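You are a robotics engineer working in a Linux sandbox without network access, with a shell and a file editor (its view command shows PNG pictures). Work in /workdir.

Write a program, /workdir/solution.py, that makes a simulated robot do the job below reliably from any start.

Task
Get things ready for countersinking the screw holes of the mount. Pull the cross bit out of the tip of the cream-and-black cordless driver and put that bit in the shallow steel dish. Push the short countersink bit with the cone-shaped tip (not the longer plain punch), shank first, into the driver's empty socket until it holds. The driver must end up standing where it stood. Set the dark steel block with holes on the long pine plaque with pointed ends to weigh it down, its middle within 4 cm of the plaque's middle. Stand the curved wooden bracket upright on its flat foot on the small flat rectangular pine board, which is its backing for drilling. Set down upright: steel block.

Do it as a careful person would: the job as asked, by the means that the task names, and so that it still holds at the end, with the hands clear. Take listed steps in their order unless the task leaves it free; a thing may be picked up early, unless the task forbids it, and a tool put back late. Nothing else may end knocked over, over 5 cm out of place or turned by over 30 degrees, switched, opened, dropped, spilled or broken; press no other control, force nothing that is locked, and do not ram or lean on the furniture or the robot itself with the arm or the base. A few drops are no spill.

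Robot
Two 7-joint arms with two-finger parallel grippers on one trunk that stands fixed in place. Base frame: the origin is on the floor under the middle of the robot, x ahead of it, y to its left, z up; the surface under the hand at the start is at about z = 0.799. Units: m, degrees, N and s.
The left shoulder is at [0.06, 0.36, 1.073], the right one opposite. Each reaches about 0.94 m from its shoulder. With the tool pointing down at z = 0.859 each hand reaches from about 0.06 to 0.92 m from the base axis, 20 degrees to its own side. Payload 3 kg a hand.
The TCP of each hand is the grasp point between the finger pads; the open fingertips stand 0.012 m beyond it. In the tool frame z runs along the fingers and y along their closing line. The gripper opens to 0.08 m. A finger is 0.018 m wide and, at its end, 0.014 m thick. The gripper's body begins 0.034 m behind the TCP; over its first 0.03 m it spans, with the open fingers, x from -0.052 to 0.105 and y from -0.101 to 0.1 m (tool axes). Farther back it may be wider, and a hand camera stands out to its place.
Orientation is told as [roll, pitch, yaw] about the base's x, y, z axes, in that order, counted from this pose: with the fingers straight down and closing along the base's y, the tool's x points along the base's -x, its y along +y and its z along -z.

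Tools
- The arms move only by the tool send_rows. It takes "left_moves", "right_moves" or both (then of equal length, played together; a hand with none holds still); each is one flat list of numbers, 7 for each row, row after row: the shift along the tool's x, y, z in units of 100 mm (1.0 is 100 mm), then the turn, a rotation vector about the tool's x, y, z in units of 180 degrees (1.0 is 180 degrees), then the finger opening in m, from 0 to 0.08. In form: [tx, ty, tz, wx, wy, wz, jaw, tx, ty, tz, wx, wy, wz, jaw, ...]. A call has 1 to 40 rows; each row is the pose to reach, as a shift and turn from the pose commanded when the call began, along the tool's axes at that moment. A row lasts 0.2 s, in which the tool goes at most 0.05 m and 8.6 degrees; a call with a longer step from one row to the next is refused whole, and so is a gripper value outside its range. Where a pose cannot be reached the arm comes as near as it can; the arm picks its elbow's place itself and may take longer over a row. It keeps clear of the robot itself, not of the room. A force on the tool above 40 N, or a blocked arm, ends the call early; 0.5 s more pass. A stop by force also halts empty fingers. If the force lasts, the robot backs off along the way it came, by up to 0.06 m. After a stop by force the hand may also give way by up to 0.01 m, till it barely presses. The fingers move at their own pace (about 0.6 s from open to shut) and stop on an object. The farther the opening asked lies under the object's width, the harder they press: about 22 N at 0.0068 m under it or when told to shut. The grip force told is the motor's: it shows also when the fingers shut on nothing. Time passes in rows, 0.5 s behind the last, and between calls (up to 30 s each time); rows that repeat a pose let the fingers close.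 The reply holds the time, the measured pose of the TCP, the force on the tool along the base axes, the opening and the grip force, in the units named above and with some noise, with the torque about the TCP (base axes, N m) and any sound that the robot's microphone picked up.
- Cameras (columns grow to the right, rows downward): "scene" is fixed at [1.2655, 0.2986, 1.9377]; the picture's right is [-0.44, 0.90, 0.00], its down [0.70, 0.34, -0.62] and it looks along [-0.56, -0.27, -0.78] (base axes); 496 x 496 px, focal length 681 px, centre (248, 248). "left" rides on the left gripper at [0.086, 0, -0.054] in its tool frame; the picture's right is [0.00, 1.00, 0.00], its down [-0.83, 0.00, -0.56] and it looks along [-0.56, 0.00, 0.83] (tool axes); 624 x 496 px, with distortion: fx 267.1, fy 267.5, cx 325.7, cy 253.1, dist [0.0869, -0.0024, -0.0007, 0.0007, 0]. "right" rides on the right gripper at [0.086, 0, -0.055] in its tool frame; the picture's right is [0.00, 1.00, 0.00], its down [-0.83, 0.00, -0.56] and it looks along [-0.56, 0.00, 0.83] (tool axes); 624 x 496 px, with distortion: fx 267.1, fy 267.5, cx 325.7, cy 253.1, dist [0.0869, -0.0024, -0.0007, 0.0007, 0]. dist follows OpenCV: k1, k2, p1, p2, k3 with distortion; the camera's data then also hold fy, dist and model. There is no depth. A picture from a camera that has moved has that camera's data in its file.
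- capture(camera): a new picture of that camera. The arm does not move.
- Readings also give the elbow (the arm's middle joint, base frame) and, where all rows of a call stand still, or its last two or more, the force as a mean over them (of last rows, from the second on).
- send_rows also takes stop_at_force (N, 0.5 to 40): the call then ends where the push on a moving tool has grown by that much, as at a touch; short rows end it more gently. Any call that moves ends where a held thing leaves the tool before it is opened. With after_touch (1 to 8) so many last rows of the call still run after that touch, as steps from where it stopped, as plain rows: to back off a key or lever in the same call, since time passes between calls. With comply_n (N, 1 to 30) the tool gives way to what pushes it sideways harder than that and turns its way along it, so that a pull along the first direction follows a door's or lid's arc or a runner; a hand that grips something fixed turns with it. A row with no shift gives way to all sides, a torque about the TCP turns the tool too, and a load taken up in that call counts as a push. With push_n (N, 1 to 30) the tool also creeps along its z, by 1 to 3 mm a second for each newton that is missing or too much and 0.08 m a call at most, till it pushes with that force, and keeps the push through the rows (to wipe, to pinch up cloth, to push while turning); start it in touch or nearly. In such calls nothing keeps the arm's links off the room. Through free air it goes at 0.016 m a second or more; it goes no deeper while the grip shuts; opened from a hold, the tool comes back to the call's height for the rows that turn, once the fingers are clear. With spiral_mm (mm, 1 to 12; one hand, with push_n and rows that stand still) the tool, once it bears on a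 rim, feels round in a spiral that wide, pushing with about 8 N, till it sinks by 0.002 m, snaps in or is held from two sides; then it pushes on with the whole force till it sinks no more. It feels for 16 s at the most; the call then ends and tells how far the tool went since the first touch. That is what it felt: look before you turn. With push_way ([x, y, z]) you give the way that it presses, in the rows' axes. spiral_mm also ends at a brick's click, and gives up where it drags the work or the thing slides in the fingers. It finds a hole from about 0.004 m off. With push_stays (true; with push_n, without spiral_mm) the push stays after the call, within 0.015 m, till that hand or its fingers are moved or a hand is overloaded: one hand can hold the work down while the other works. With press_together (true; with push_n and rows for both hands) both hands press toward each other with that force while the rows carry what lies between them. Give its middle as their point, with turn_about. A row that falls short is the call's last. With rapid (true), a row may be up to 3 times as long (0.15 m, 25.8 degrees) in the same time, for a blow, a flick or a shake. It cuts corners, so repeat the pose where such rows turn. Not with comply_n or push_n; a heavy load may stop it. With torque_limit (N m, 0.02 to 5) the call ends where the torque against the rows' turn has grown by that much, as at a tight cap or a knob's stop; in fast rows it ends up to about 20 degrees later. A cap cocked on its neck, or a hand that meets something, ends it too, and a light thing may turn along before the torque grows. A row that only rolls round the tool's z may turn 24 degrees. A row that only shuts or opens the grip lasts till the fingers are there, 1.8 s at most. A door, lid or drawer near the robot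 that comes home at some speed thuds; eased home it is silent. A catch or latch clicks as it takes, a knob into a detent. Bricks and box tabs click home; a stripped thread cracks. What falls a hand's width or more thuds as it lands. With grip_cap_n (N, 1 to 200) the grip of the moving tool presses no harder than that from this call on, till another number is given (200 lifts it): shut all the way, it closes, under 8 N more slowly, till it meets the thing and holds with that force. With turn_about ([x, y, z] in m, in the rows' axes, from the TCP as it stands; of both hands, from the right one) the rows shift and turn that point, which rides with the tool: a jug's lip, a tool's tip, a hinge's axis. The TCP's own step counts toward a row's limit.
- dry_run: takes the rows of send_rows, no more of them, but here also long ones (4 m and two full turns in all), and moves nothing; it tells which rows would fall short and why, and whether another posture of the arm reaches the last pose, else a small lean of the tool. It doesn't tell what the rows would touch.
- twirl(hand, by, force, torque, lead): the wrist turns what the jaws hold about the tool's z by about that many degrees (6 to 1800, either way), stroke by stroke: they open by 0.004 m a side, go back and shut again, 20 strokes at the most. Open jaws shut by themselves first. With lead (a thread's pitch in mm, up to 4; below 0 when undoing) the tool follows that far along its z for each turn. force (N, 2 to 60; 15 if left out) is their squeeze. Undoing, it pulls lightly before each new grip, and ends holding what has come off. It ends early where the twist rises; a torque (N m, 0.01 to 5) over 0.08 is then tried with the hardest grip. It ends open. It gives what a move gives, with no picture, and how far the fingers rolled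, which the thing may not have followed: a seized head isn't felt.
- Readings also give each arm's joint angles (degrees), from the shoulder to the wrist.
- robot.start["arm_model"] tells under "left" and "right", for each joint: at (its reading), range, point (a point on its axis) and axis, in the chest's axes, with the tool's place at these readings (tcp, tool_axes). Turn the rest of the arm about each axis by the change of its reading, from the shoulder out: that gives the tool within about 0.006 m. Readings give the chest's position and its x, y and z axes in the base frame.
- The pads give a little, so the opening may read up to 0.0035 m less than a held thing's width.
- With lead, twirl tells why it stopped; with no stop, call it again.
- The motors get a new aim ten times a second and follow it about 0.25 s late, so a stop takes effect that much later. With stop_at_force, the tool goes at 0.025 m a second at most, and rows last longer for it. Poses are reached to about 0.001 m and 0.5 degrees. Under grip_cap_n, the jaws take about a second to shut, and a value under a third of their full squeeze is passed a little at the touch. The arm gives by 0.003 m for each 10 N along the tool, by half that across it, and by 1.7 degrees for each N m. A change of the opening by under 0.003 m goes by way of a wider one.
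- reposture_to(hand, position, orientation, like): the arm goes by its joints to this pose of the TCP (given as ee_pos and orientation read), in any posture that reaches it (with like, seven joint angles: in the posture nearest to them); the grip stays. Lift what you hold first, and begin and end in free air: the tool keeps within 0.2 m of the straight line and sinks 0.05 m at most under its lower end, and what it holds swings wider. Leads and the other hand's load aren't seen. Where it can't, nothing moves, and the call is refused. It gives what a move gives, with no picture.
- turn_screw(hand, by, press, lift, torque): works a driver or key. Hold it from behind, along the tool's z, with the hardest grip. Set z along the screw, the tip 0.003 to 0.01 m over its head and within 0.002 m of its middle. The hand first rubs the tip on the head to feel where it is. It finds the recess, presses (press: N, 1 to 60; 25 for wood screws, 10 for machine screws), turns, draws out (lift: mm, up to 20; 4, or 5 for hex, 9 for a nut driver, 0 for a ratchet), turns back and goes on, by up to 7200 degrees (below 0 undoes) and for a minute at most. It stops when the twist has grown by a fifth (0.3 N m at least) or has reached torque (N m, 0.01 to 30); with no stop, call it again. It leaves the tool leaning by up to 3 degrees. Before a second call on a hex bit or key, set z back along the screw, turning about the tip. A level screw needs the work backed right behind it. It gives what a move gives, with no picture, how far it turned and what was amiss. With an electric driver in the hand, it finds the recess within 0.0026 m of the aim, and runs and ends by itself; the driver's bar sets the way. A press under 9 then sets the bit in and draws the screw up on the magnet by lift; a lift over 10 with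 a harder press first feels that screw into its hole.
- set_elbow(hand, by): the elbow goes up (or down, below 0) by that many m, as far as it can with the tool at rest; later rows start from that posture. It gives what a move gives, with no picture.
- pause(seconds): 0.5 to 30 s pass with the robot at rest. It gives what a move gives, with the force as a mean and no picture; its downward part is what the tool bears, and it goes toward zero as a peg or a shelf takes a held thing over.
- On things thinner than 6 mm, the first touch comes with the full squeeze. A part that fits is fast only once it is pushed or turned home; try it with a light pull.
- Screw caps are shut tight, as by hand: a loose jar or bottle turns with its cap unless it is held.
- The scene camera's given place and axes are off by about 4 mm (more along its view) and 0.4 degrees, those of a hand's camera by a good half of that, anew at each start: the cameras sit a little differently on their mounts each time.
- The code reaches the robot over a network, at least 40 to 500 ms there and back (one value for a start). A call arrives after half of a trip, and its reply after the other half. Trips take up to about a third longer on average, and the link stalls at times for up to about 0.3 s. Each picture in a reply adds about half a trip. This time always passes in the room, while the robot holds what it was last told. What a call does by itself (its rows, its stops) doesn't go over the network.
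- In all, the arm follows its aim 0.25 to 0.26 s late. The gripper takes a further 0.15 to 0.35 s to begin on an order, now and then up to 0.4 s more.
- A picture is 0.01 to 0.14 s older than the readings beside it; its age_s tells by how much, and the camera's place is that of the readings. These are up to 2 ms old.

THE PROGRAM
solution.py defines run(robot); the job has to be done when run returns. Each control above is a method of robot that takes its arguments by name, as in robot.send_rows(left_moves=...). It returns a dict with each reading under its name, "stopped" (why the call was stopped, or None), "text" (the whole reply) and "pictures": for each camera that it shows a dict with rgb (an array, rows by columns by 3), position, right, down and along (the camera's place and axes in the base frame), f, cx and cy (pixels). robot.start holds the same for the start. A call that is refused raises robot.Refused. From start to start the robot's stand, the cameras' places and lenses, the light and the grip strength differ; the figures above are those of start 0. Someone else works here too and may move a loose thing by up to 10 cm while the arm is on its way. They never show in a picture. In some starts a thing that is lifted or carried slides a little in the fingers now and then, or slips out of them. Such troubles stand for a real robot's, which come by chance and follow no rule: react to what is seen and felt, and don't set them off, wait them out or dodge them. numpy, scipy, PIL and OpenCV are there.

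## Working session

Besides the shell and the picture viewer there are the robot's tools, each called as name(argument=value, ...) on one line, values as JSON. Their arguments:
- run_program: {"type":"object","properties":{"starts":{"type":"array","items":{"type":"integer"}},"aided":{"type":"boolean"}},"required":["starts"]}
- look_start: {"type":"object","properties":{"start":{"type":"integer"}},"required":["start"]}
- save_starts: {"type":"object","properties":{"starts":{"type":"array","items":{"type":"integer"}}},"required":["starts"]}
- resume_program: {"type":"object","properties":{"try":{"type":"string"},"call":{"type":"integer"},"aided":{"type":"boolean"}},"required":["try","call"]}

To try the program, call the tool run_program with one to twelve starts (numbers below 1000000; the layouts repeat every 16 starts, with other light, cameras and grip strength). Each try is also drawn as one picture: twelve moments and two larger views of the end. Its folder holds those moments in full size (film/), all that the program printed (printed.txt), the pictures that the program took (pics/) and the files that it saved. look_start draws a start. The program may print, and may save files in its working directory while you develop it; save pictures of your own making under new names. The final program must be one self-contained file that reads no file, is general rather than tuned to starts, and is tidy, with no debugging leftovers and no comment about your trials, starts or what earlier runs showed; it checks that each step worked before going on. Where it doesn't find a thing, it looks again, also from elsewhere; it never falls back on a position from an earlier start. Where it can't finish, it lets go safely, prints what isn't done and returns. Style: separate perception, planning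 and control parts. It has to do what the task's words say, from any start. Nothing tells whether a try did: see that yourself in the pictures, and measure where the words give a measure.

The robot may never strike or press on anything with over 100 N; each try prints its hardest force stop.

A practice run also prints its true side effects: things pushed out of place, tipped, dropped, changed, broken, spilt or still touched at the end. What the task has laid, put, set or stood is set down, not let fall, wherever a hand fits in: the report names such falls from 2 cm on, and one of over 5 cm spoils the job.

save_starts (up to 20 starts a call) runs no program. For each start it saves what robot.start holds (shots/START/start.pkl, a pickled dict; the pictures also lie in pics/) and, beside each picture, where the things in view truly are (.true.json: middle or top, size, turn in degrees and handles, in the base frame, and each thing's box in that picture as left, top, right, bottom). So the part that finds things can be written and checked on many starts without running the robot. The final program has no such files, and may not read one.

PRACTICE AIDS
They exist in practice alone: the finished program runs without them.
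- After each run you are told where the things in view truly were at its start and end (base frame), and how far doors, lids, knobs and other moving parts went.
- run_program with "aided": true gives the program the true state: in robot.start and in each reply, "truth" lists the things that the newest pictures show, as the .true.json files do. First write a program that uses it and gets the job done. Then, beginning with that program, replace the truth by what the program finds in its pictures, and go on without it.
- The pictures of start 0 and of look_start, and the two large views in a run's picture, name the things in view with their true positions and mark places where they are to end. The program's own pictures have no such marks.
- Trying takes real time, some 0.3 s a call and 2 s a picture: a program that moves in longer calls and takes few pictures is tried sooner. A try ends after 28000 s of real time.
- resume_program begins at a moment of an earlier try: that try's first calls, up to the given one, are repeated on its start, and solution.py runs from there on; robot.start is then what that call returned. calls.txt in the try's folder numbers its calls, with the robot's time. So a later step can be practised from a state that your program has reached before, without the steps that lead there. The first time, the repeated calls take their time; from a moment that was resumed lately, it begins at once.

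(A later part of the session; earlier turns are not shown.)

View /workdir/view/a.png

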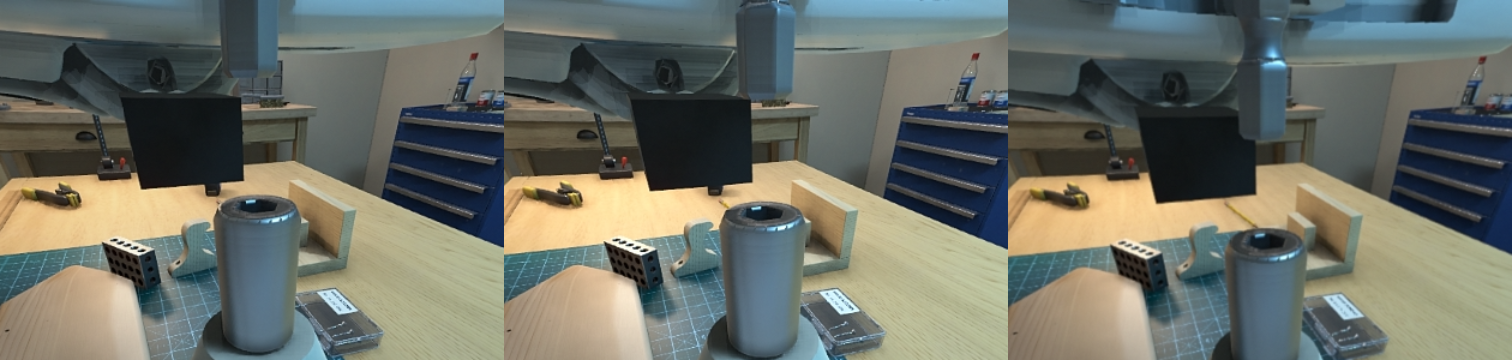

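```bash
cd /workdir && cat build.sh && wc -l src/* && cat src/a_head.py src/b_view.py
```

```text
#!/bin/bash
cd /workdir; cat src/[a-z]_*.py > solution.py; [ "$1" = dev ] && cat dv/tail.py >> solution.py; python3 -c "import solution" && wc -l solution.py
   49 src/a_head.py
  226 src/b_view.py
  239 src/c_things.py
  117 src/d_close.py
  156 src/e_plan.py
  172 src/f_control.py
  411 src/g_job.py
 1370 total
"""Get things ready for countersinking: swap the driver's bit, weigh the plaque down, stand the bracket on its board.

The file has four parts: perception (shapes matched against the hand cameras' pictures), planning (postures and
free space), control (moves of one arm) and the job (the steps, each with its check and its retries).
"""
import warnings
from dataclasses import dataclass, field, replace

import cv2
import numpy as np
from scipy.spatial.transform import Rotation

UP = np.array([0.0, 0.0, 1.0])
TOOL_DOWN = np.diag([-1.0, 1.0, -1.0])
TABLE_Z = 0.799
MAT_Z = TABLE_Z + 0.003
FINGERTIP = 0.012


def unit(vector):
    return vector / np.linalg.norm(vector, axis=-1, keepdims=True)


def heading(azimuth):
    """The level unit vector at this azimuth."""
    angle = np.radians(azimuth)
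    return np.array([np.cos(angle), np.sin(angle), 0.0])


def azimuth_of(vector):
    return float(np.degrees(np.arctan2(vector[1], vector[0])))


def turn(axis, degrees):
    return Rotation.from_rotvec(np.radians(degrees) * np.asarray(axis, float)).as_matrix()


def wrap(angle, period=360.0):
    return (angle + period / 2) % period - period / 2


def angle_between(first, second):
    return np.degrees(Rotation.from_matrix(first.T @ second).magnitude())


def grid(*axes):
    """All combinations of the values along the axes, one to a row."""
    return np.stack(np.meshgrid(*axes, indexing="ij"), -1).reshape(-1, len(axes))


# ======================================================================================================================
# Perception
# ======================================================================================================================

def sigmoid(value):
    return 0.5 + 0.5 * np.tanh(value / 2)


def log_colour(rgb):
    """Lightness, redness and blueness as logarithms, so that shade changes the first alone."""
    red, green, blue = np.log(np.float32(rgb) + 10).transpose(2, 0, 1)
    return np.dstack([(red + green + blue) / 3, red - green, blue - green])


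class View:
    """A picture with its camera. It projects points and tells which edges and colours lie there."""

    def __init__(self, picture, origin, opening=None):
        self.axes = np.array([picture["right"], picture["down"], picture["along"]], np.float32)
        self.origin = np.array(origin, np.float32)
        self.focal = (picture["f"], picture.get("fy", picture["f"]))
        self.centre = (picture["cx"], picture["cy"])
        self.lens = tuple(picture.get("dist", (0, 0, 0, 0))[:4])
        self.rgb = np.ascontiguousarray(picture["rgb"], np.uint8)
        self.clear = np.ones(self.rgb.shape[:2], np.float32)
        if opening is not None:
            self._mask_fingers(opening)
        self._layers = {}

    def _mask_fingers(self, opening):
        gap = int(max(0.0, opening / 2 - 0.008) * self.focal[0] / 0.1)
        top, middle = int(self.centre[1] + 0.27 * self.focal[1]), int(self.centre[0])
        self.clear[top:, :middle - gap] = self.clear[top:, middle + gap:] = 0

    def local(self, points):
        return (np.asarray(points, np.float32) - self.origin) @ self.axes.T

    def pixels(self, local):
        """Columns and rows of points given in the camera's axes."""
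        depth = np.maximum(local[..., 2], 1e-4)
        x, y = np.clip(local[..., 0] / depth, -2, 2), np.clip(local[..., 1] / depth, -2, 2)
        k1, k2, p1, p2 = self.lens
        square = x * x + y * y
        gain = 1 + square * (k1 + k2 * square) + 2 * (p1 * y + p2 * x)
        return (self.focal[0] * (x * gain + p2 * square) + self.centre[0],
                self.focal[1] * (y * gain + p1 * square) + self.centre[1])

    def scale(self, point):
        """Pixels to the metre at this point."""
        return self.focal[0] / max(float(np.linalg.norm(point - self.origin)), 0.02)

    def sample(self, name, blur, local):
        """A layer's values at the points, with a last channel that is 1 where the picture shows them."""
        blur = 2 ** (round(2 * np.log2(max(blur, 0.5))) / 2)
        if (name, blur) not in self._layers:
            layer = cv2.GaussianBlur(self._layer(name), (0, 0), blur)
            self._layers[name, blur] = np.dstack([layer, np.ones_like(self.clear)]) * self.clear[..., None]
        columns, rows = self.pixels(local)
        return cv2.remap(self._layers[name, blur], columns.astype(np.float32), rows.astype(np.float32),
                         cv2.INTER_LINEAR)

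    def _layer(self, name):
        if name not in self._layers:
            self._layers[name] = getattr(self, "_" + name)().astype(np.float32)
        return self._layers[name]

    def _colour(self):
        return log_colour(cv2.GaussianBlur(np.float32(self.rgb), (0, 0), 0.7))

    def _solid(self):
        """Whatever is not the teal mat or one of the lines printed on it."""
        redness = cv2.morphologyEx(self._layer("colour")[..., 1], cv2.MORPH_OPEN, np.ones((3, 3)))
        return sigmoid((redness + 0.42) / 0.06)

    def _mat(self):
        return 1 - self._layer("solid")

    def _dark(self):
        return self._layer("solid") * sigmoid((np.log(88) - self._layer("colour")[..., 0]) / 0.12)

    def _pale(self):
        lightness, redness, _ = self._layer("colour").transpose(2, 0, 1)
        return sigmoid((redness + 0.25) / 0.05) * sigmoid((lightness - np.log(60)) / 0.12)

    def _light(self):
        return sigmoid((self._layer("colour")[..., 0] - np.log(72)) / 0.12)

    def _dim(self):
        return 1 - self._layer("light")

    def _steel(self):
        return sigmoid((self._layer("colour")[..., 2] + 0.06) / 0.04)

    def _spot(self):
        """Small things that differ in hue from what lies round them, or are much darker."""
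        change = self._layer("colour") - log_colour(cv2.medianBlur(self.rgb, 41))
        change[..., 0] = 0.4 * np.minimum(change[..., 0], 0)
        return sigmoid((np.linalg.norm(change, axis=2) - 0.22) / 0.06)

    def _plain(self):
        return 1 - self._layer("spot")

    def _edges(self, knee=0.07):
        """The edges' strength, saturated, times the cosine and sine of twice their normals' angle."""
        colour = self._layer("colour") * np.float32([1.0, 1.3, 1.0])
        dx, dy = (cv2.Scharr(colour, -1, *order) / 32 for order in ((1, 0), (0, 1)))
        xx, yy, xy = (dx * dx).sum(2), (dy * dy).sum(2), (dx * dy).sum(2)
        return np.dstack([xx - yy, 2 * xy]) / (xx + yy + knee ** 2)[..., None]

    def _outlines(self):
        """The edges without the mat's print."""
        return self._layer("edges") * cv2.dilate(self._layer("solid"), np.ones((5, 5)))[..., None]


@dataclass
class Patch:
    """Points that should show a colour layer: the share of them that is enough, and what its lack costs at most."""
    layer: str
    points: np.ndarray
    enough: float = 0.8
    weight: float = 0.8


@dataclass
class Shape:
    """Edge samples and colour patches of a thing, in its own axes.

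    A row of edges holds a point, its tangent, the normals of the two faces that meet there (it shows if either is
    turned to the camera) and a radius (not zero for the outline of a round part whose axis the point is on).
    The period is the turn after which it looks the same; in_view is the share of each side that has to be in view.
    """
    edges: np.ndarray
    patches: list = field(default_factory=list)
    period: float = 360.0
    layer: str = "outlines"
    in_view: float = 0.7

    def __post_init__(self):
        self.edges = np.array(self.edges)
        x, y, _, along_x, along_y = self.edges[:, :5].T
        radius, lengthwise = self.edges[:, 12], abs(along_x) + 1e-6 >= abs(along_y)
        side = np.where(radius, 4 + (radius > 0), np.where(lengthwise, y > y.mean(), 2 + (x > x.mean())))
        self.sides = np.float32(side[:, None] == np.unique(side))


def line(start, end, spacing, faces=np.zeros(6), radii=(0.0, 0.0)):
    start, end = np.asarray(start, float), np.asarray(end, float)
    count = max(1, round(np.linalg.norm(end - start) / spacing))
    return [[*(start + share * (end - start)), *unit(end - start), *faces, radii[0] + share * (radii[1] - radii[0])]
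            for share in (np.arange(count) + 0.5) / count]


def circle(centre, radius, count, wall=False):
    """A level circle; on a wall, only the half that is turned to the camera shows."""
    return [[*(centre + radius * heading(angle)), *heading(angle + 90), *np.tile(heading(angle), 2) * wall, 0.0]
            for angle in np.arange(count) * 360 / count]


def prism(corners, depth, spacing, side_edges=True):
    """The edges of a flat polygon drawn out along depth; its corners run anticlockwise about that direction."""
    corners, depth = np.asarray(corners, float), np.asarray(depth, float)
    sides = unit(np.cross(np.roll(corners, -1, 0) - corners, depth))
    edges = []
    for index, corner in enumerate(corners):
        following = corners[(index + 1) % len(corners)]
        edges += line(corner, following, spacing, np.r_[sides[index], -unit(depth)])
        edges += line(corner + depth, following + depth, spacing, np.r_[sides[index], unit(depth)])
        if side_edges and sides[index] @ sides[index - 1] < 0.3:
            edges += line(corner, corner + depth, spacing, np.r_[sides[index], sides[index - 1]])
    return edges


def lathe(profile, spacing):
    """The outline of an upright round part from its (height, radius) pairs."""
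    return [row for (low, first), (high, second) in zip(profile, profile[1:]) if high - low > abs(first - second)
            for side in (1, -1) for row in line(low * UP, high * UP, spacing, radii=(side * first, side * second))]


def match(shape, views, places, axes, tolerance, stride=1):
    """How well the shape fits the views, from 0 to 1, at each of the places with these axes.

    Edges count side by side, so that a fit along one side alone is worth little; each patch then scales the result.
    """
    edges, sides = np.float32(shape.edges[::stride]), shape.sides[::stride]
    point, tangent, first, second = (edges[:, index:index + 3] for index in (0, 3, 6, 9))
    support, seen, expected = np.zeros((3, len(places), sides.shape[1]))
    colour, colour_seen = np.zeros((2, len(shape.patches), len(places)))
    for view in views:
        blur = tolerance * view.scale(places.mean(0))
        into = np.float32(np.swapaxes(view.axes @ axes, -1, -2))
        origin = view.local(places)[:, None]
        local, along = origin + point @ into, tangent @ into
        if edges[:, 12].any():
            local += edges[:, 12:] * unit(np.cross(along, local))
        facing = (((first @ into) * local).sum(-1) <= 0) | (((second @ into) * local).sum(-1) <= 0)
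        du = along[..., 0] * local[..., 2] - along[..., 2] * local[..., 0]
        dv = along[..., 1] * local[..., 2] - along[..., 2] * local[..., 1]
        cosine, sine, shown = view.sample(shape.layer, blur, local).transpose(2, 0, 1)
        support += facing * (cosine * (dv * dv - du * du) - 2 * sine * du * dv) / (du * du + dv * dv + 1e-12) @ sides
        seen += facing * shown @ sides
        expected = np.maximum(expected, facing @ sides)
        for index, patch in enumerate(shape.patches):
            value, shown = view.sample(patch.layer, blur, origin + np.float32(patch.points) @ into).mean(1).T
            colour[index] += value
            colour_seen[index] += shown
    by_side = np.maximum(support, 0) / np.maximum(seen, shape.in_view * expected + 1e-6)
    weights = np.minimum(expected, 3)
    score = np.exp((weights * np.log(by_side + 0.05)).sum(1) / (weights.sum(1) + 1e-6)) - 0.05
    for patch, share in zip(shape.patches, colour / np.maximum(colour_seen, 0.3)):
        score *= 1 - patch.weight * np.maximum(1 - share / patch.enough, 0)
    return score


def climb(score, start, steps, rounds):
    """Hill climbing: score(trials, fineness) rates rows of parameters; the steps halve from round to round."""
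    best, offsets = np.array(start, float), grid(*[(0, -step, step) if step else (0,) for step in steps])
    for fineness in 0.5 ** np.arange(rounds):
        for _ in range(6):
            trials = best + fineness * offsets
            scores = score(trials, fineness)
            best = trials[scores.argmax()]
            if scores.argmax() == 0:
                break
    return best, float(scores.max())
```

```bash
cd /workdir && cat src/c_things.py
```

```text
@dataclass(eq=False)
class Kind:
    """A kind of thing: its shape, its box, the height it stands at, and how finely and strictly it is sought.

    A thing that others can stand on has an outline; one with look-alikes has marks that show from close by.
    """
    name: str
    shape: Shape
    size: tuple
    floor: float
    step: float
    least: float
    outline: np.ndarray = None
    marks: tuple = ()


@dataclass
class Sighting:
    """Where a thing was seen: the middle of its underside and the azimuth of its x axis.

    It is sure if the thing was recognised there from close by, or put there.
    """
    kind: Kind
    place: np.ndarray
    yaw: float
    score: float = 0.0
    sure: bool = False

    @property
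    def axes(self):
        return turn(UP, self.yaw)

    @property
    def top(self):
        return self.place[2] + self.kind.size[2]

    def distance(self, point):
        """The level distance of a point from the middle."""
        return float(np.linalg.norm((point - self.place)[:2]))

    def agrees_with(self, other):
        period = self.kind.shape.period
        return self.distance(other.place) < 0.012 and (not period or abs(wrap(self.yaw - other.yaw, period)) < 15)

    def covers(self, point):
        x, y, _ = (point - self.place) @ self.axes
        return cv2.pointPolygonTest(np.float32(self.kind.outline[:, :2]), (x, y), False) > 0


def millimetres(*rows):
    return np.array(rows, float) / 1000


def rectangle(length, width):
    return np.array([(1, 1, 0), (-1, 1, 0), (-1, -1, 0), (1, -1, 0)]) * (length / 2, width / 2, 0)


def mat_around(length, width):
    """Things on the mat are likelier than their look-alikes on the bare bench."""
    corners = rectangle(length + 0.024, width + 0.024)
    return Patch("mat", np.r_[corners, (corners + np.roll(corners, 1, 0)) / 2], enough=0.5, weight=0.35)


PLAQUE_OUTLINE = millimetres((212, 0, 0), (130, 68, 0), (-130, 68, 0), (-212, 0, 0), (-130, -68, 0), (130, -68, 0))
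BOARD_OUTLINE = rectangle(0.11, 0.075)


def plaque_shape():
    face = Patch("pale", grid(np.linspace(-0.15, 0.15, 5), (-0.035, 0.035), (0.019,)))
    return Shape(prism(PLAQUE_OUTLINE, 0.015 * UP, 0.012, side_edges=False), [face], 180)


def board_shape():
    face = Patch("pale", grid((-0.045, 0, 0.045), (-0.028, 0.028), (0.019,)))
    return Shape(prism(BOARD_OUTLINE, 0.019 * UP, 0.008, side_edges=False), [face, mat_around(0.11, 0.075)], 180)


def block_shape():
    body = np.r_[grid(np.arange(-2, 3) * 0.0143, (0,), (0.051,)), grid((-0.03, 0, 0.03), (0,), (0.01, 0.025))]
    return Shape(prism(rectangle(0.076, 0.0254), 0.051 * UP, 0.006), [Patch("dark", body, enough=0.7)], 180)


def bracket_shape():
    profile = millimetres((-35, 0), (35, 0), (34, 19), (20, 26), (14, 37), (15, 48), (21, 57), (31, 62), (30, 71),
                          (3, 72), (-4, 66), (-7, 55), (-5, 38), (-10, 25), (-18, 17), (-33, 10))
    inside = millimetres((-26, 0, 6), (-8, 0, 12), (26, 0, 12), (4, 0, 30), (4, 0, 50), (8, 0, 66), (22, 0, 66))
    return Shape(prism(np.insert(profile, 1, 0.0094, 1), (0, -0.0188, 0), 0.006),
                 [Patch("solid", inside), Patch("pale", inside, enough=0.5), mat_around(0.07, 0.0188)])


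def dish_shape():
    floor = Patch("steel", grid((-0.018, 0.018), (-0.018, 0.018), (0.003,)))
    return Shape(circle(0.012 * UP, 0.0525, 40) + circle(0.001 * UP, 0.042, 24), [floor], 0)


def driver_shape():
    body = millimetres((4, 19.7), (43, 19.9), (51, 18.4), (103, 18.5), (125, 20.6), (164, 20.7), (185, 12))
    edges = lathe(body, 0.007) + lathe(millimetres((187, 7.5), (210, 7.5)), 0.006)
    edges += [row for height in (0.004, 0.049, 0.106) for row in circle(height * UP, 0.0184, 12, wall=True)]
    return Shape(edges, [Patch("dim", np.outer((0.01, 0.02, 0.06, 0.07, 0.08), UP), enough=0.6),
                         Patch("light", np.outer((0.155, 0.165, 0.175), UP), enough=0.6),
                         Patch("solid", np.outer((0.06, 0.08, 0.14, 0.16), UP), enough=0.5)], 0, "edges")


def bit_edges(profile):
    """The outline of a bit lying on its side, its tip towards x, from its (distance from the middle, radius) pairs."""
    outline = np.insert(np.r_[profile[::-1], profile * (1, -1)], 2, 0.0032, 1)
    return [row for start, end in zip(outline, outline[1:]) for row in line(start, end, 0.002)]


def bit_shape(profile):
    beyond, height = profile[-1, 0] + np.array([0.005, 0.009]), (0.0032,)
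    patches = [Patch("spot", grid(np.linspace(-0.021, 0.019, 8), (-0.001, 0.001), height)),
               Patch("plain", grid(np.linspace(-0.018, 0.018, 4), (-0.008, 0.008), height), enough=0.7),
               Patch("plain", grid(beyond, (-0.002, 0, 0.002), height), enough=0.6),
               Patch("plain", grid(-beyond, (-0.002, 0, 0.002), height), enough=0.6), mat_around(0.05, 0.007)]
    return Shape(bit_edges(profile), patches, layer="edges")


def bit_on_steel_shape(profile):
    beside = Patch("steel", grid((-0.012, 0, 0.012), (-0.007, 0.007), (0,)), enough=0.4)
    return Shape(bit_edges(profile), [beside], layer="edges")


ALONG_BIT = np.arange(-26, 26.1, 0.5)


def stretch(values, start, end):
    """The mean of values taken along a bit, between two distances in mm from its middle."""
    return values[(ALONG_BIT >= start) & (ALONG_BIT <= end)].mean()


def grooves(colours):
    """Along a bit the colour changes at its groove and at its shoulder; along a plain punch it does not."""
    change = np.linalg.norm(np.roll(colours, -2, 0) - np.roll(colours, 2, 0), axis=-1)
    return (min(stretch(change, -17.5, -10), stretch(change, 3, 6.5)) - stretch(change, -8, 1)) / 0.05


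def yellow_head(colours):
    """The countersink's head is yellower than its shank."""
    return (stretch(colours[..., 2], -22, 2) - stretch(colours[..., 2], 14, 20)) / 0.08


SHANK_PROFILE = millimetres((-24, 3.5), (-16, 3.5), (-13.5, 2.5), (-11, 3.5), (4, 3.5))
COUNTERSINK_PROFILE = np.r_[SHANK_PROFILE, millimetres((6, 2.4), (12, 2.4), (13.5, 3.4), (19.5, 3.4), (24.6, 0.3))]
CROSS_PROFILE = np.r_[SHANK_PROFILE, millimetres((6, 3), (21, 2.8), (26, 0.8))]
BIT_SIZE = (0.05, 0.007, 0.007)

PLAQUE = Kind("pine plaque", plaque_shape(), (0.42, 0.136, 0.019), MAT_Z, 0.010, 0.5, PLAQUE_OUTLINE)
BOARD = Kind("pine board", board_shape(), (0.11, 0.075, 0.019), MAT_Z, 0.006, 0.45, BOARD_OUTLINE)
BLOCK = Kind("steel block", block_shape(), (0.076, 0.0254, 0.051), MAT_Z, 0.005, 0.42)
BRACKET = Kind("wooden bracket", bracket_shape(), (0.07, 0.0188, 0.072), MAT_Z, 0.004, 0.45)
DISH = Kind("steel dish", dish_shape(), (0.104, 0.104, 0.016), TABLE_Z, 0.005, 0.4)
DRIVER = Kind("cordless driver", driver_shape(), (0.045, 0.045, 0.245), MAT_Z, 0.004, 0.45)
COUNTERSINK = Kind("countersink bit", bit_shape(COUNTERSINK_PROFILE), BIT_SIZE, MAT_Z, 0.003, 0.38,
                   marks=(grooves, yellow_head))
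CROSS_BIT = Kind("cross bit", bit_shape(CROSS_PROFILE), BIT_SIZE, MAT_Z, 0.003, 0.33, marks=(grooves,))
BIT_IN_DISH = Kind("bit in the dish", bit_on_steel_shape(CROSS_PROFILE), BIT_SIZE, TABLE_Z + 0.0015, 0.003, 0.3)
BENCH = ((0.30, 0.92), (-0.55, 0.50))


def upright(yaws):
    return Rotation.from_euler("z", np.reshape(yaws, (-1, 1)), degrees=True).as_matrix()


def rate(kind, views, poses, floor, tolerance, stride=1):
    """The match of a thing standing at each row of x, y and yaw."""
    scores, shape = [], kind.shape
    if floor > kind.floor:
        shape = replace(shape, patches=[patch for patch in shape.patches if patch.layer != "mat"])
    for part in np.array_split(poses, len(poses) // 6000 + 1):
        places = np.insert(part[:, :2], 2, floor, 1)
        axes = upright(part[:1, 2])[0] if np.ptp(part[:, 2]) == 0 else upright(part[:, 2])
        scores.append(match(shape, views, places, axes, tolerance, stride))
    return np.concatenate(scores)


def refine(kind, views, pose, floor):
    yaw_step = np.degrees(kind.step / kind.size[0]) if kind.shape.period else 0
    best, score = climb(lambda poses, fineness: rate(kind, views, poses, floor, 0.4 * kind.step * fineness),
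                        pose, (kind.step / 2, kind.step / 2, yaw_step), 4)
    return Sighting(kind, np.array([*best[:2], floor]), float(wrap(best[2])), score)


def refit(thing, views):
    return refine(thing.kind, views, (*thing.place[:2], thing.yaw), thing.place[2])


def vetted(bit, view):
    """The sighting of a bit with its score lowered for each of its marks that the view does not show."""
    points = bit.place + grid(ALONG_BIT / 1000, np.arange(-2, 3) / 1000, (0.0045,)) @ bit.axes.T
    strip = view.sample("colour", 0.5, view.local(points).reshape(len(ALONG_BIT), -1, 3))
    shares = [mark(strip[..., :3]) * (strip[..., 3].min() > 0.9) for mark in bit.kind.marks]
    return replace(bit, score=float(bit.score * np.prod(np.clip(shares, 0.3, 1))))


def candidates(kind, views, near=None, reach=0.13, floor=None, count=8):
    """The best fits of a thing within reach of a point, or on the whole bench, the best one first."""
    floor = kind.floor if floor is None else floor
    spans = BENCH if near is None else [(middle - reach, middle + reach) for middle in near[:2]]
    spots = grid(*[np.arange(*span, kind.step) for span in spans])
    patch = kind.shape.patches[0]
    middle = np.insert(spots, 2, floor + patch.points[:, 2].mean(), 1)
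    likely = [view.sample(patch.layer, 1, view.local(part)[None])[0, :, 0] for view in views
              for part in np.array_split(middle, 8)]
    spots = spots[np.concatenate(likely).reshape(len(views), -1).max(0) > 0.35]
    if not len(spots):
        return []
    turns = int(np.ceil(np.radians(kind.shape.period) * kind.size[0] / (3.2 * kind.step)))
    yaws = np.linspace(0, kind.shape.period, max(turns, 1), endpoint=False)
    poses = np.concatenate([np.insert(spots, 2, yaw, 1) for yaw in yaws])
    rough = np.concatenate([rate(kind, views, part, floor, 0.6 * kind.step, 5) for part in np.split(poses, len(yaws))])
    poses = poses[np.argsort(-rough)[:4000]]
    poses = poses[np.argsort(-rate(kind, views, poses, floor, 0.5 * kind.step))]
    found = []
    while len(poses) and len(found) < count:
        found.append(refine(kind, views, poses[0], floor))
        apart = np.linalg.norm(poses[:, :2] - poses[0, :2], axis=1) > 3 * kind.step
        poses = poses[apart | (abs(wrap(poses[:, 2] - poses[0, 2], kind.shape.period or 360)) > 45)]
    return sorted(found, key=lambda sighting: -sighting.score)


def camera_mount(picture, position, axes, opening):
    """Where the hand camera truly sits in the tool's axes, from where it sees the open fingers."""
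    ends = millimetres((9.5, 9.4, -6.1), (9.5, 9.4, 9), (9.5, 14.4, -6.1), (9.5, 14.4, 9), (9.5, 2, 9), (9.5, 14.4, 9),
                       (9.5, 1, -6.1), (9.5, 8.4, -6.1), (9.5, 8.4, -6.1), (9.5, 17.8, -21.1), (9.5, 8.4, -6.1),
                       (-8, 8.4, -6.1)) + (0, opening / 2, 0)
    edges = [row for side in (1, -1) for start, end in (ends * (1, side, 1)).reshape(-1, 2, 3)
             for row in line(start, end, 0.0015)]
    fingers, view = Shape(edges, layer="edges"), View(picture, picture["position"])

    def score(shifts, fineness):
        return match(fingers, [view], position + shifts @ axes.T, axes, 0.0007 * fineness)

    shifts = grid(*[np.arange(-0.008, 0.0081, 0.001)] * 3)
    shift, fit = climb(score, shifts[score(shifts, 1).argmax()], [0.0006] * 3, 4)
    return (view.origin - position) @ axes - shift * (fit > 0.45)
```

```bash
cd /workdir && cat src/d_close.py src/e_plan.py src/f_control.py
```

```text
FAINT = 0.6
SOCKET_HEIGHT = 0.2122
NOSE = Shape(lathe(millimetres((-26, 7.5), (-1.5, 7.5)), 0.002) + circle(0 * UP, 0.007, 16)
             + circle(-0.027 * UP, 0.0075, 16, wall=True), layer="edges")
SHANK = Shape(lathe(millimetres((0.5, 3.4), (8.5, 3.4)), 0.001) + lathe(millimetres((13, 3.4), (18, 3.4)), 0.001)
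              + circle(0.0002 * UP, 0.0032, 16, wall=True), layer="edges")
STANDING_BIT = Shape(lathe(millimetres((3, 3.4), (11, 3.4)), 0.001), layer="edges")


def fit_closely(score, spans, step):
    """The best parameters within the spans round zero: first on a grid, then by climbing."""
    trials = grid(*[np.arange(-span, span + size / 2, size) if span else (0,) for span, size in zip(spans, step)])
    scores = np.concatenate([score(part, 1) for part in np.array_split(trials, len(trials) // 6000 + 1)])
    return climb(score, trials[scores.argmax()], np.array(step) / 2, 4)


def socket_rim(views, guess):
    """The middle of the rim of the standing driver's socket, and how well it fits."""
    def score(shifts, fineness):
        return match(NOSE, views, guess + shifts, np.eye(3), 0.0006 * fineness)

    shift, fit = fit_closely(score, (0.008, 0.008, 0), (0.001, 0.001, 0))
    return guess + shift, fit


def socket_is_filled(view, rim):
    def score(shifts, fineness):
        return match(STANDING_BIT, [view], rim + shifts, np.eye(3), 0.0003 * fineness)

    return fit_closely(score, (0.001, 0.001, 0), (0.0005, 0.0005, 0))[1] > 0.4


def shank_in_hand(views, poses, guess):
    """The end of a bit held tip up, in the tool's axes, its lean about the closing line, and how well that fits.

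    The views come from the other hand's camera, one for each of the poses of the tool.
    """
    def score(trials, fineness):
        leans = Rotation.from_euler("y", 90 + trials[:, 3:], degrees=True).as_matrix()
        return np.mean([match(SHANK, [view], position + (guess + trials[:, :3]) @ axes.T, axes @ leans,
                              0.0006 * fineness) for view, (position, axes) in zip(views, poses)], 0)

    best, fit = fit_closely(score, (0.008, 0.003, 0.006, 8), (0.001, 0.001, 0.001, 4))
    return guess + best[:3], best[3], fit


def button_azimuth(views, driver):
    """The side of the driver that its two dark buttons are on, or None where they are turned away."""
    azimuths = np.arange(-180, 180, 5)
    outward = np.array([heading(azimuth) for azimuth in azimuths])
    points = driver.place + 0.024 * outward[:, None] + np.outer((0.128, 0.136, 0.148, 0.156), UP)
    darkness = np.zeros(len(azimuths))
    for view in views:
        facing = outward @ unit(view.origin - driver.place - 0.14 * UP) > 0.2
        lightness = view.sample("colour", 0.003 * view.scale(points[0, 0]), view.local(points))[..., 0].mean(1)
        darkness = np.maximum(darkness, facing * (np.median(lightness[facing]) - lightness))
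    return float(azimuths[darkness.argmax()]) if darkness.max() > 0.4 else None


def bit_in_dish(views, dish):
    """The bit that lies in the dish, or None."""
    found = [bit for bit in candidates(BIT_IN_DISH, views, dish.place, 0.036) if dish.distance(bit.place) < 0.036]
    return found[0] if found and found[0].score > BIT_IN_DISH.least else None


def has_stayed(thing, view):
    """Whether the part of a thing that a view shows is where it was."""
    partly = replace(thing.kind, shape=replace(thing.kind.shape, in_view=0.15))
    fit = refit(replace(thing, kind=partly), [view])
    return fit.score > FAINT * thing.kind.least and abs((fit.place - thing.place) @ thing.axes[:, 1]) < 0.012


class Scene:
    """The things on the bench as they were last seen."""

    def __init__(self):
        self.things = {}

    def floor_at(self, kind, place):
        """The height that a thing of this kind would stand at there."""
        supports = [] if kind in (PLAQUE, BOARD) else [self.things.get(PLAQUE), self.things.get(BOARD)]
        return max([kind.floor] + [support.top for support in supports if support and support.covers(place)])

    def sightings(self, kind, views, near=None, reach=0.13):
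        """Whatever looks like the thing, on the bench or on one of the boards, the likeliest first."""
        found = candidates(kind, views, near, reach)
        if near is not None and kind not in (PLAQUE, BOARD, DISH, DRIVER):
            found += candidates(kind, views, near, reach, kind.floor + BOARD.size[2], 4)
        if kind is not DISH and DISH in self.things:
            found = [sighting for sighting in found if self.things[DISH].distance(sighting.place) > 0.04]
        found = [sighting for sighting in found if sighting.score > FAINT * kind.least
                 and abs(sighting.place[2] - self.floor_at(kind, sighting.place)) < 0.005]
        return sorted(found, key=lambda sighting: -sighting.score)

    def update(self, kind, views):
        """Take in views from afar: what is known of a thing stays unless they show it better elsewhere."""
        known = self.things.get(kind)
        found = self.sightings(kind, views, known.place if known else None)
        if found and not (known and found[0].score < refit(known, views).score + 0.1):
            self.things[kind] = found[0]

    def recognise(self, kind, views, near, reach=0.13):
        """Note and return the thing if close views show it beyond doubt, or faintly where it surely was."""
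        if kind.marks:
            found = [vetted(bit, view) for view in views for bit in self.sightings(kind, [view], near, reach)]
        else:
            found = self.sightings(kind, views, near, reach)
        if not found:
            return None
        best, known = max(found, key=lambda sighting: sighting.score), self.things.get(kind)
        expected = known and known.sure and known.agrees_with(best)
        if best.score < kind.least * (FAINT if expected else 1):
            return None
        self.things[kind] = replace(best, sure=True)
        return self.things[kind]


# ======================================================================================================================
# Planning
# ======================================================================================================================

TRAVEL_Z = 1.15
CLEARANCE = 0.018
DOWNWARD_POSTURE = np.array([0.0, 30, 0, 110, 0, 50, 0])
LEVEL_POSTURE = np.array([-30.0, 50, 55, 100, 95, 40, 25])


def downward(yaw, lean=0.0):
    """Tool axes with the fingers down; a lean of 90 degrees lays them level with the camera on top."""
    return turn(UP, yaw) @ turn((0, 1, 0), lean) @ TOOL_DOWN


def level(azimuth):
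    """Tool axes with the fingers level and pointing to this azimuth."""
    return downward(azimuth + 180, 90)


def is_level(axes):
    return axes[2, 2] > -0.7


def between(start, end, count):
    """So many poses in even steps from one pose to another, the last one included."""
    rotation = Rotation.from_matrix(start[1].T @ end[1]).as_rotvec()
    return [(start[0] + share * (end[0] - start[0]), start[1] @ Rotation.from_rotvec(share * rotation).as_matrix())
            for share in np.arange(1, count + 1) / count]


class Kinematics:
    """The joints of one arm."""

    def __init__(self, start, side):
        model, chest, axes = start["arm_model"][side], np.array(start["chest position"]), np.array(start["chest axes"])
        self.sign = 1 if side == "left" else -1
        self.zero = np.array(model["at"])
        self.low, self.high = np.array(model["range"], float).T + [[4], [-4]]
        self.points, self.axes = chest + np.array(model["point"]) @ axes, unit(np.array(model["axis"]) @ axes)
        self.tool = chest + np.array(model["tcp"]) @ axes, (np.array(model["tool_axes"]) @ axes).T

    def forward(self, joints):
        """The tool's position and axes, and a point and the axis of each joint."""
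        rotation, offset, points, axes = np.eye(3), np.zeros(3), [], []
        for point, axis, angle in zip(self.points, self.axes, np.radians(joints - self.zero)):
            points.append(rotation @ point + offset)
            axes.append(rotation @ axis)
            rotation = rotation @ cv2.Rodrigues(axis * angle)[0]
            offset = points[-1] - rotation @ point
        return rotation @ self.tool[0] + offset, rotation @ self.tool[1], np.array(points), np.array(axes)

    def solve(self, position, axes, joints):
        """Joint angles for a pose, found from the given ones and away from the limits; None if out of reach.

        Without axes, the position alone counts.
        """
        for _ in range(80):
            point, frame, points, directions = self.forward(joints)
            error, jacobian = position - point, np.cross(directions, point - points).T
            if axes is not None:
                error = np.r_[error, 0.3 * Rotation.from_matrix(axes @ frame.T).as_rotvec()]
                jacobian = np.r_[jacobian, 0.3 * directions.T]
            step = jacobian.T @ np.linalg.solve(jacobian @ jacobian.T + 1e-3 * np.eye(len(error)), error)
            if axes is not None:
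                strain = (2 * joints - self.low - self.high) / (self.high - self.low)
                step -= (np.eye(7) - np.linalg.pinv(jacobian) @ jacobian) @ (0.3 * strain ** 5)
            largest = np.degrees(abs(step).max())
            joints = np.clip(joints + np.degrees(step) * 12 / max(largest, 12), self.low, self.high)
            if largest < 0.1:
                break
        return joints if np.linalg.norm(error) < 0.002 else None

    def posture(self, position, axes):
        """The joint angles, with the elbow up and out, in which the arm works at a pose; None if out of reach."""
        if is_level(axes):
            return self.solve(position, axes, LEVEL_POSTURE)
        roll = wrap(self.sign * azimuth_of(-axes[:, 0]) + 45) - 45
        return self.solve(position, axes, np.clip(DOWNWARD_POSTURE + roll * np.eye(7)[6], self.low, self.high))

    def within_reach(self, position, axes):
        """The position, drawn in towards the shoulder as far as it takes for the arm not to be at full stretch."""
        outward = (position - self.points[1]) * (1, 1, 0)
        for _ in range(int((np.linalg.norm(outward) - 0.6) / 0.01)):
            if self.posture(position + 0.01 * unit(outward), axes) is not None:
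                break
            position = position - 0.01 * unit(outward)
        return position

    def hops(self, start, end):
        """Joint angles on the way from one posture to another, with the tool's point on a straight line."""
        first, last = self.forward(start)[0], self.forward(end)[0]
        count = int(np.ceil(abs(end - start).max() / 40))
        steps = [self.solve(first + share * (last - first), None, start + share * (end - start))
                 for share in np.arange(1, count) / count]
        return [joints for joints in steps if joints is not None]

    def forearm(self, joints):
        """Spheres (centre and radius) round the wrist and the forearm."""
        points = self.forward(joints)[2]
        return np.insert(np.linspace(points[5], points[3], 5), 3, 0.065, 1)


def hand_spheres(opening):
    """Spheres (centre in the tool's axes and radius) round the fingers, the gripper's body and the camera."""
    fingers = [(0, side * (opening / 2 + 0.007), depth, 0.011) for side in (1, -1) for depth in (0.001, -0.02)]
    body = [(0, y, -0.066, 0.033) for y in np.linspace(-0.07, 0.07, 7)]
    rest = [(0.08, 0, -0.06, 0.028), (-0.025, 0, -0.09, 0.03), (0, 0, -0.13, 0.05), (0, 0, -0.2, 0.06)]
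    return np.array(fingers + body + rest)


def thing_spheres(thing, position, axes):
    """Spheres along the underside of a thing, in the axes of the tool that takes it up at this pose."""
    length, width, _ = thing.kind.size
    centres = thing.place + width / 2 * UP + np.outer(np.linspace(-0.5, 0.5, 5), (length - width) * thing.axes[:, 0])
    return np.insert((centres - position) @ axes, 3, width / 2, 1)


def placed(spheres, position, axes):
    return np.c_[position + spheres[:, :3] @ axes.T, spheres[:, 3]]


def clearance(spheres, things):
    """The least distance between the spheres and the boxes round the things."""
    least = np.inf
    for thing in things:
        half = np.array(thing.kind.size) / 2
        beyond = np.maximum(abs((spheres[:, :3] - thing.place - half * UP) @ thing.axes) - half, 0)
        least = min(least, (np.linalg.norm(beyond, axis=1) - spheres[:, 3]).min())
    return least


def room(model, pose, opening, things):
    """How much room the hand and the forearm have at a pose, up to what is ample; -1 if it is out of reach."""
    joints = model.posture(*pose)
    if joints is None:
        return -1.0
    return min(CLEARANCE, clearance(np.r_[placed(hand_spheres(opening), *pose), model.forearm(joints)], things))


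def cruise_height(start, end, spheres, things):
    """The lowest height at which the tool, with these spheres, gets across from one pose to the other."""
    path = [start] + between(start, end, 24)
    wrist = [(0, 0, -0.26, 0.13)] if not is_level(end[1]) else np.empty((0, 4))
    swept = np.concatenate([placed(np.r_[spheres, wrist], point * (1, 1, 0), axes) for point, axes in path])
    height = max(start[0][2], end[0][2])
    while height < TRAVEL_Z and clearance(swept + (0, 0, height, 0), things) < CLEARANCE:
        height += 0.005
    return height


def spares_buttons(azimuth, buttons):
    """Whether fingers that point to this azimuth close on the driver beside its buttons."""
    return buttons is None or abs(wrap(buttons - azimuth)) < 35 or abs(wrap(buttons - azimuth + 180)) < 40


# ======================================================================================================================
# Control
# ======================================================================================================================

OPEN = 0.08


class Failure(Exception):
    """A step did not go as it should."""


class Link:
    """The robot with its newest readings."""

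    def __init__(self, robot):
        self.robot, self.readings = robot, robot.start

    def call(self, name, **arguments):
        try:
            reply = getattr(self.robot, name)(**arguments)
        except self.robot.Refused as refusal:
            raise Failure(f"the robot refused a move ({refusal})") from refusal
        if "left_ee_pos" in reply:
            self.readings = reply
        return reply


class Arm:
    """One arm with its gripper and camera. While it carries something, every move checks that it is still there."""

    def __init__(self, link, side):
        self.link, self.side = link, side
        self.model = Kinematics(link.robot.start, side)
        self.aim, self.jaw, self.held_width = self.pose, OPEN, None
        self.mount = camera_mount(link.robot.start["pictures"][side], *self.pose, self.opening)

    def _read(self, name):
        return np.array(self.link.readings[f"{self.side}_{name}"], float)

    @property
    def position(self):
        return self._read("ee_pos")

    @property
    def axes(self):
        return Rotation.from_euler("xyz", self._read("orientation"), degrees=True).as_matrix() @ TOOL_DOWN

    @property
    def pose(self):
        return self.position, self.axes

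    @property
    def opening(self):
        return float(self._read("opening"))

    @property
    def joints(self):
        return self._read("joint angles")

    def view(self, picture):
        return View(picture, self.position + self.axes @ self.mount, self.opening)

    def look(self):
        self.rest()
        return self.view(self.link.call("capture", camera=self.side)["pictures"][self.side])

    def rest(self):
        """Let the arm come to rest; returns the mean force on the tool."""
        self.link.call("pause", seconds=0.5)
        self._check_hold()
        return self._read("mean force")

    def _check_hold(self):
        if self.held_width and (self.opening < self.held_width / 2 or self._read("grasp_force") < 3):
            self.held_width = None
            raise Failure(f"the {self.side} hand lost what it held")

    def _send(self, poses, way=None, **options):
        """Play the poses as rows. Along the way, if one is given, the tool may end elsewhere than it was sent."""
        position, axes = self.aim
        rows = [[*10 * (point - position) @ axes, *Rotation.from_matrix(axes.T @ frame).as_rotvec() / np.pi, self.jaw]
                for point, frame in poses]
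        reply = self.link.call("send_rows", **{f"{self.side}_moves": np.ravel(rows).tolist()}, **options)
        position, axes = poses[-1]
        if way is not None:
            position = position + way * ((self.position - position) @ way)
        arrived = np.linalg.norm(self.position - position) < 0.006 and angle_between(self.axes, axes) < 4
        self.aim = (position, axes) if arrived else self.pose
        self._check_hold()
        return arrived, reply["stopped"]

    def _path(self, position, axes, pace):
        axes = self.aim[1] if axes is None else axes
        count = max(np.linalg.norm(position - self.aim[0]) / pace, angle_between(self.aim[1], axes) / 7, 1)
        return between(self.aim, (position, axes), min(int(np.ceil(count)), 40))

    def move(self, position, axes=None, pace=0.035, **options):
        """Go straight to a pose through free air."""
        arrived, stopped = self._send(self._path(position, axes, pace), **options)
        if stopped or not arrived:
            self.aim = self.pose
            raise Failure(f"the {self.side} hand did not get where it should ({stopped or 'it fell short'})")

    def shift(self, offset, pace=0.035):
        self.move(self.aim[0] + offset, pace=pace)

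    def rise(self, height):
        """Go straight up to this height; an arm that is stretched out draws in by stages on the way."""
        while self.aim[0][2] < height - 0.002:
            goal = np.r_[self.aim[0][:2], height]
            if not np.allclose(self.model.within_reach(goal, self.aim[1]), goal):
                goal = self.model.within_reach(np.r_[goal[:2], min(height, self.aim[0][2] + 0.06)], self.aim[1])
            self.move(goal)

    def approach(self, position, axes=None):
        """Go to a pose close to things, and stop at any touch."""
        self.move(position, axes, 0.005, stop_at_force=4)

    def touch(self, offset, force):
        """Move slowly by the offset at the most; returns whether the force grew by so much on the way."""
        return bool(self._send(self._path(self.aim[0] + offset, None, 0.002), unit(offset), stop_at_force=force)[1])

    def push_down(self, force, rows, **options):
        """Push down with this force for so many rows."""
        self._send([self.aim] * rows, UP, push_n=force, push_way=(-UP @ self.aim[1]).tolist(), **options)
        if options:
            self.aim = self.pose

    def is_anchored(self, force):
        """Ease off and pull upwards, little by little; returns whether what is held stays put under this force."""
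        seated = self.position[2]
        for _ in range(12):
            pull = -self.rest()[2]
            if self.position[2] > seated + 0.004:
                break
            if pull > force:
                self.touch(-0.0005 * pull * UP, 20)
                return True
            self.touch(max(0.00035 * (force + 0.8 - pull), 0.0007) * UP, 20)
        return False

    def swing(self, position, axes):
        """Change to the working posture for a pose, high above the bench."""
        goal = self.model.posture(position, axes)
        if goal is None:
            raise Failure(f"the {self.side} hand cannot reach there")
        hops = [(*self.model.forward(joints)[:2], joints) for joints in self.model.hops(self.joints, goal)]
        for point, frame, joints in hops + [(position, axes, goal)]:
            with warnings.catch_warnings():
                warnings.simplefilter("ignore")
                orientation = Rotation.from_matrix(frame @ TOOL_DOWN).as_euler("xyz", degrees=True)
            stopped = self.link.call("reposture_to", hand=self.side, position=point.tolist(),
                                     orientation=orientation.tolist(), like=joints.tolist())["stopped"]
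            self.aim = self.pose if stopped else (point, frame)
            self._check_hold()
            if stopped:
                raise Failure(f"the {self.side} arm was stopped ({stopped})")

    def open(self, jaw=OPEN):
        self.held_width = None
        if jaw != self.jaw:
            self.jaw = jaw
            self._send([self.aim] * 2)

    def grasp(self, width, tolerance):
        """Shut the fingers; returns whether they stopped on something about that wide."""
        self.jaw = 0.0
        self._send([self.aim] * 2)
        self.held_width = self.opening if abs(self.opening - width) < tolerance else None
        return self.held_width is not None
```

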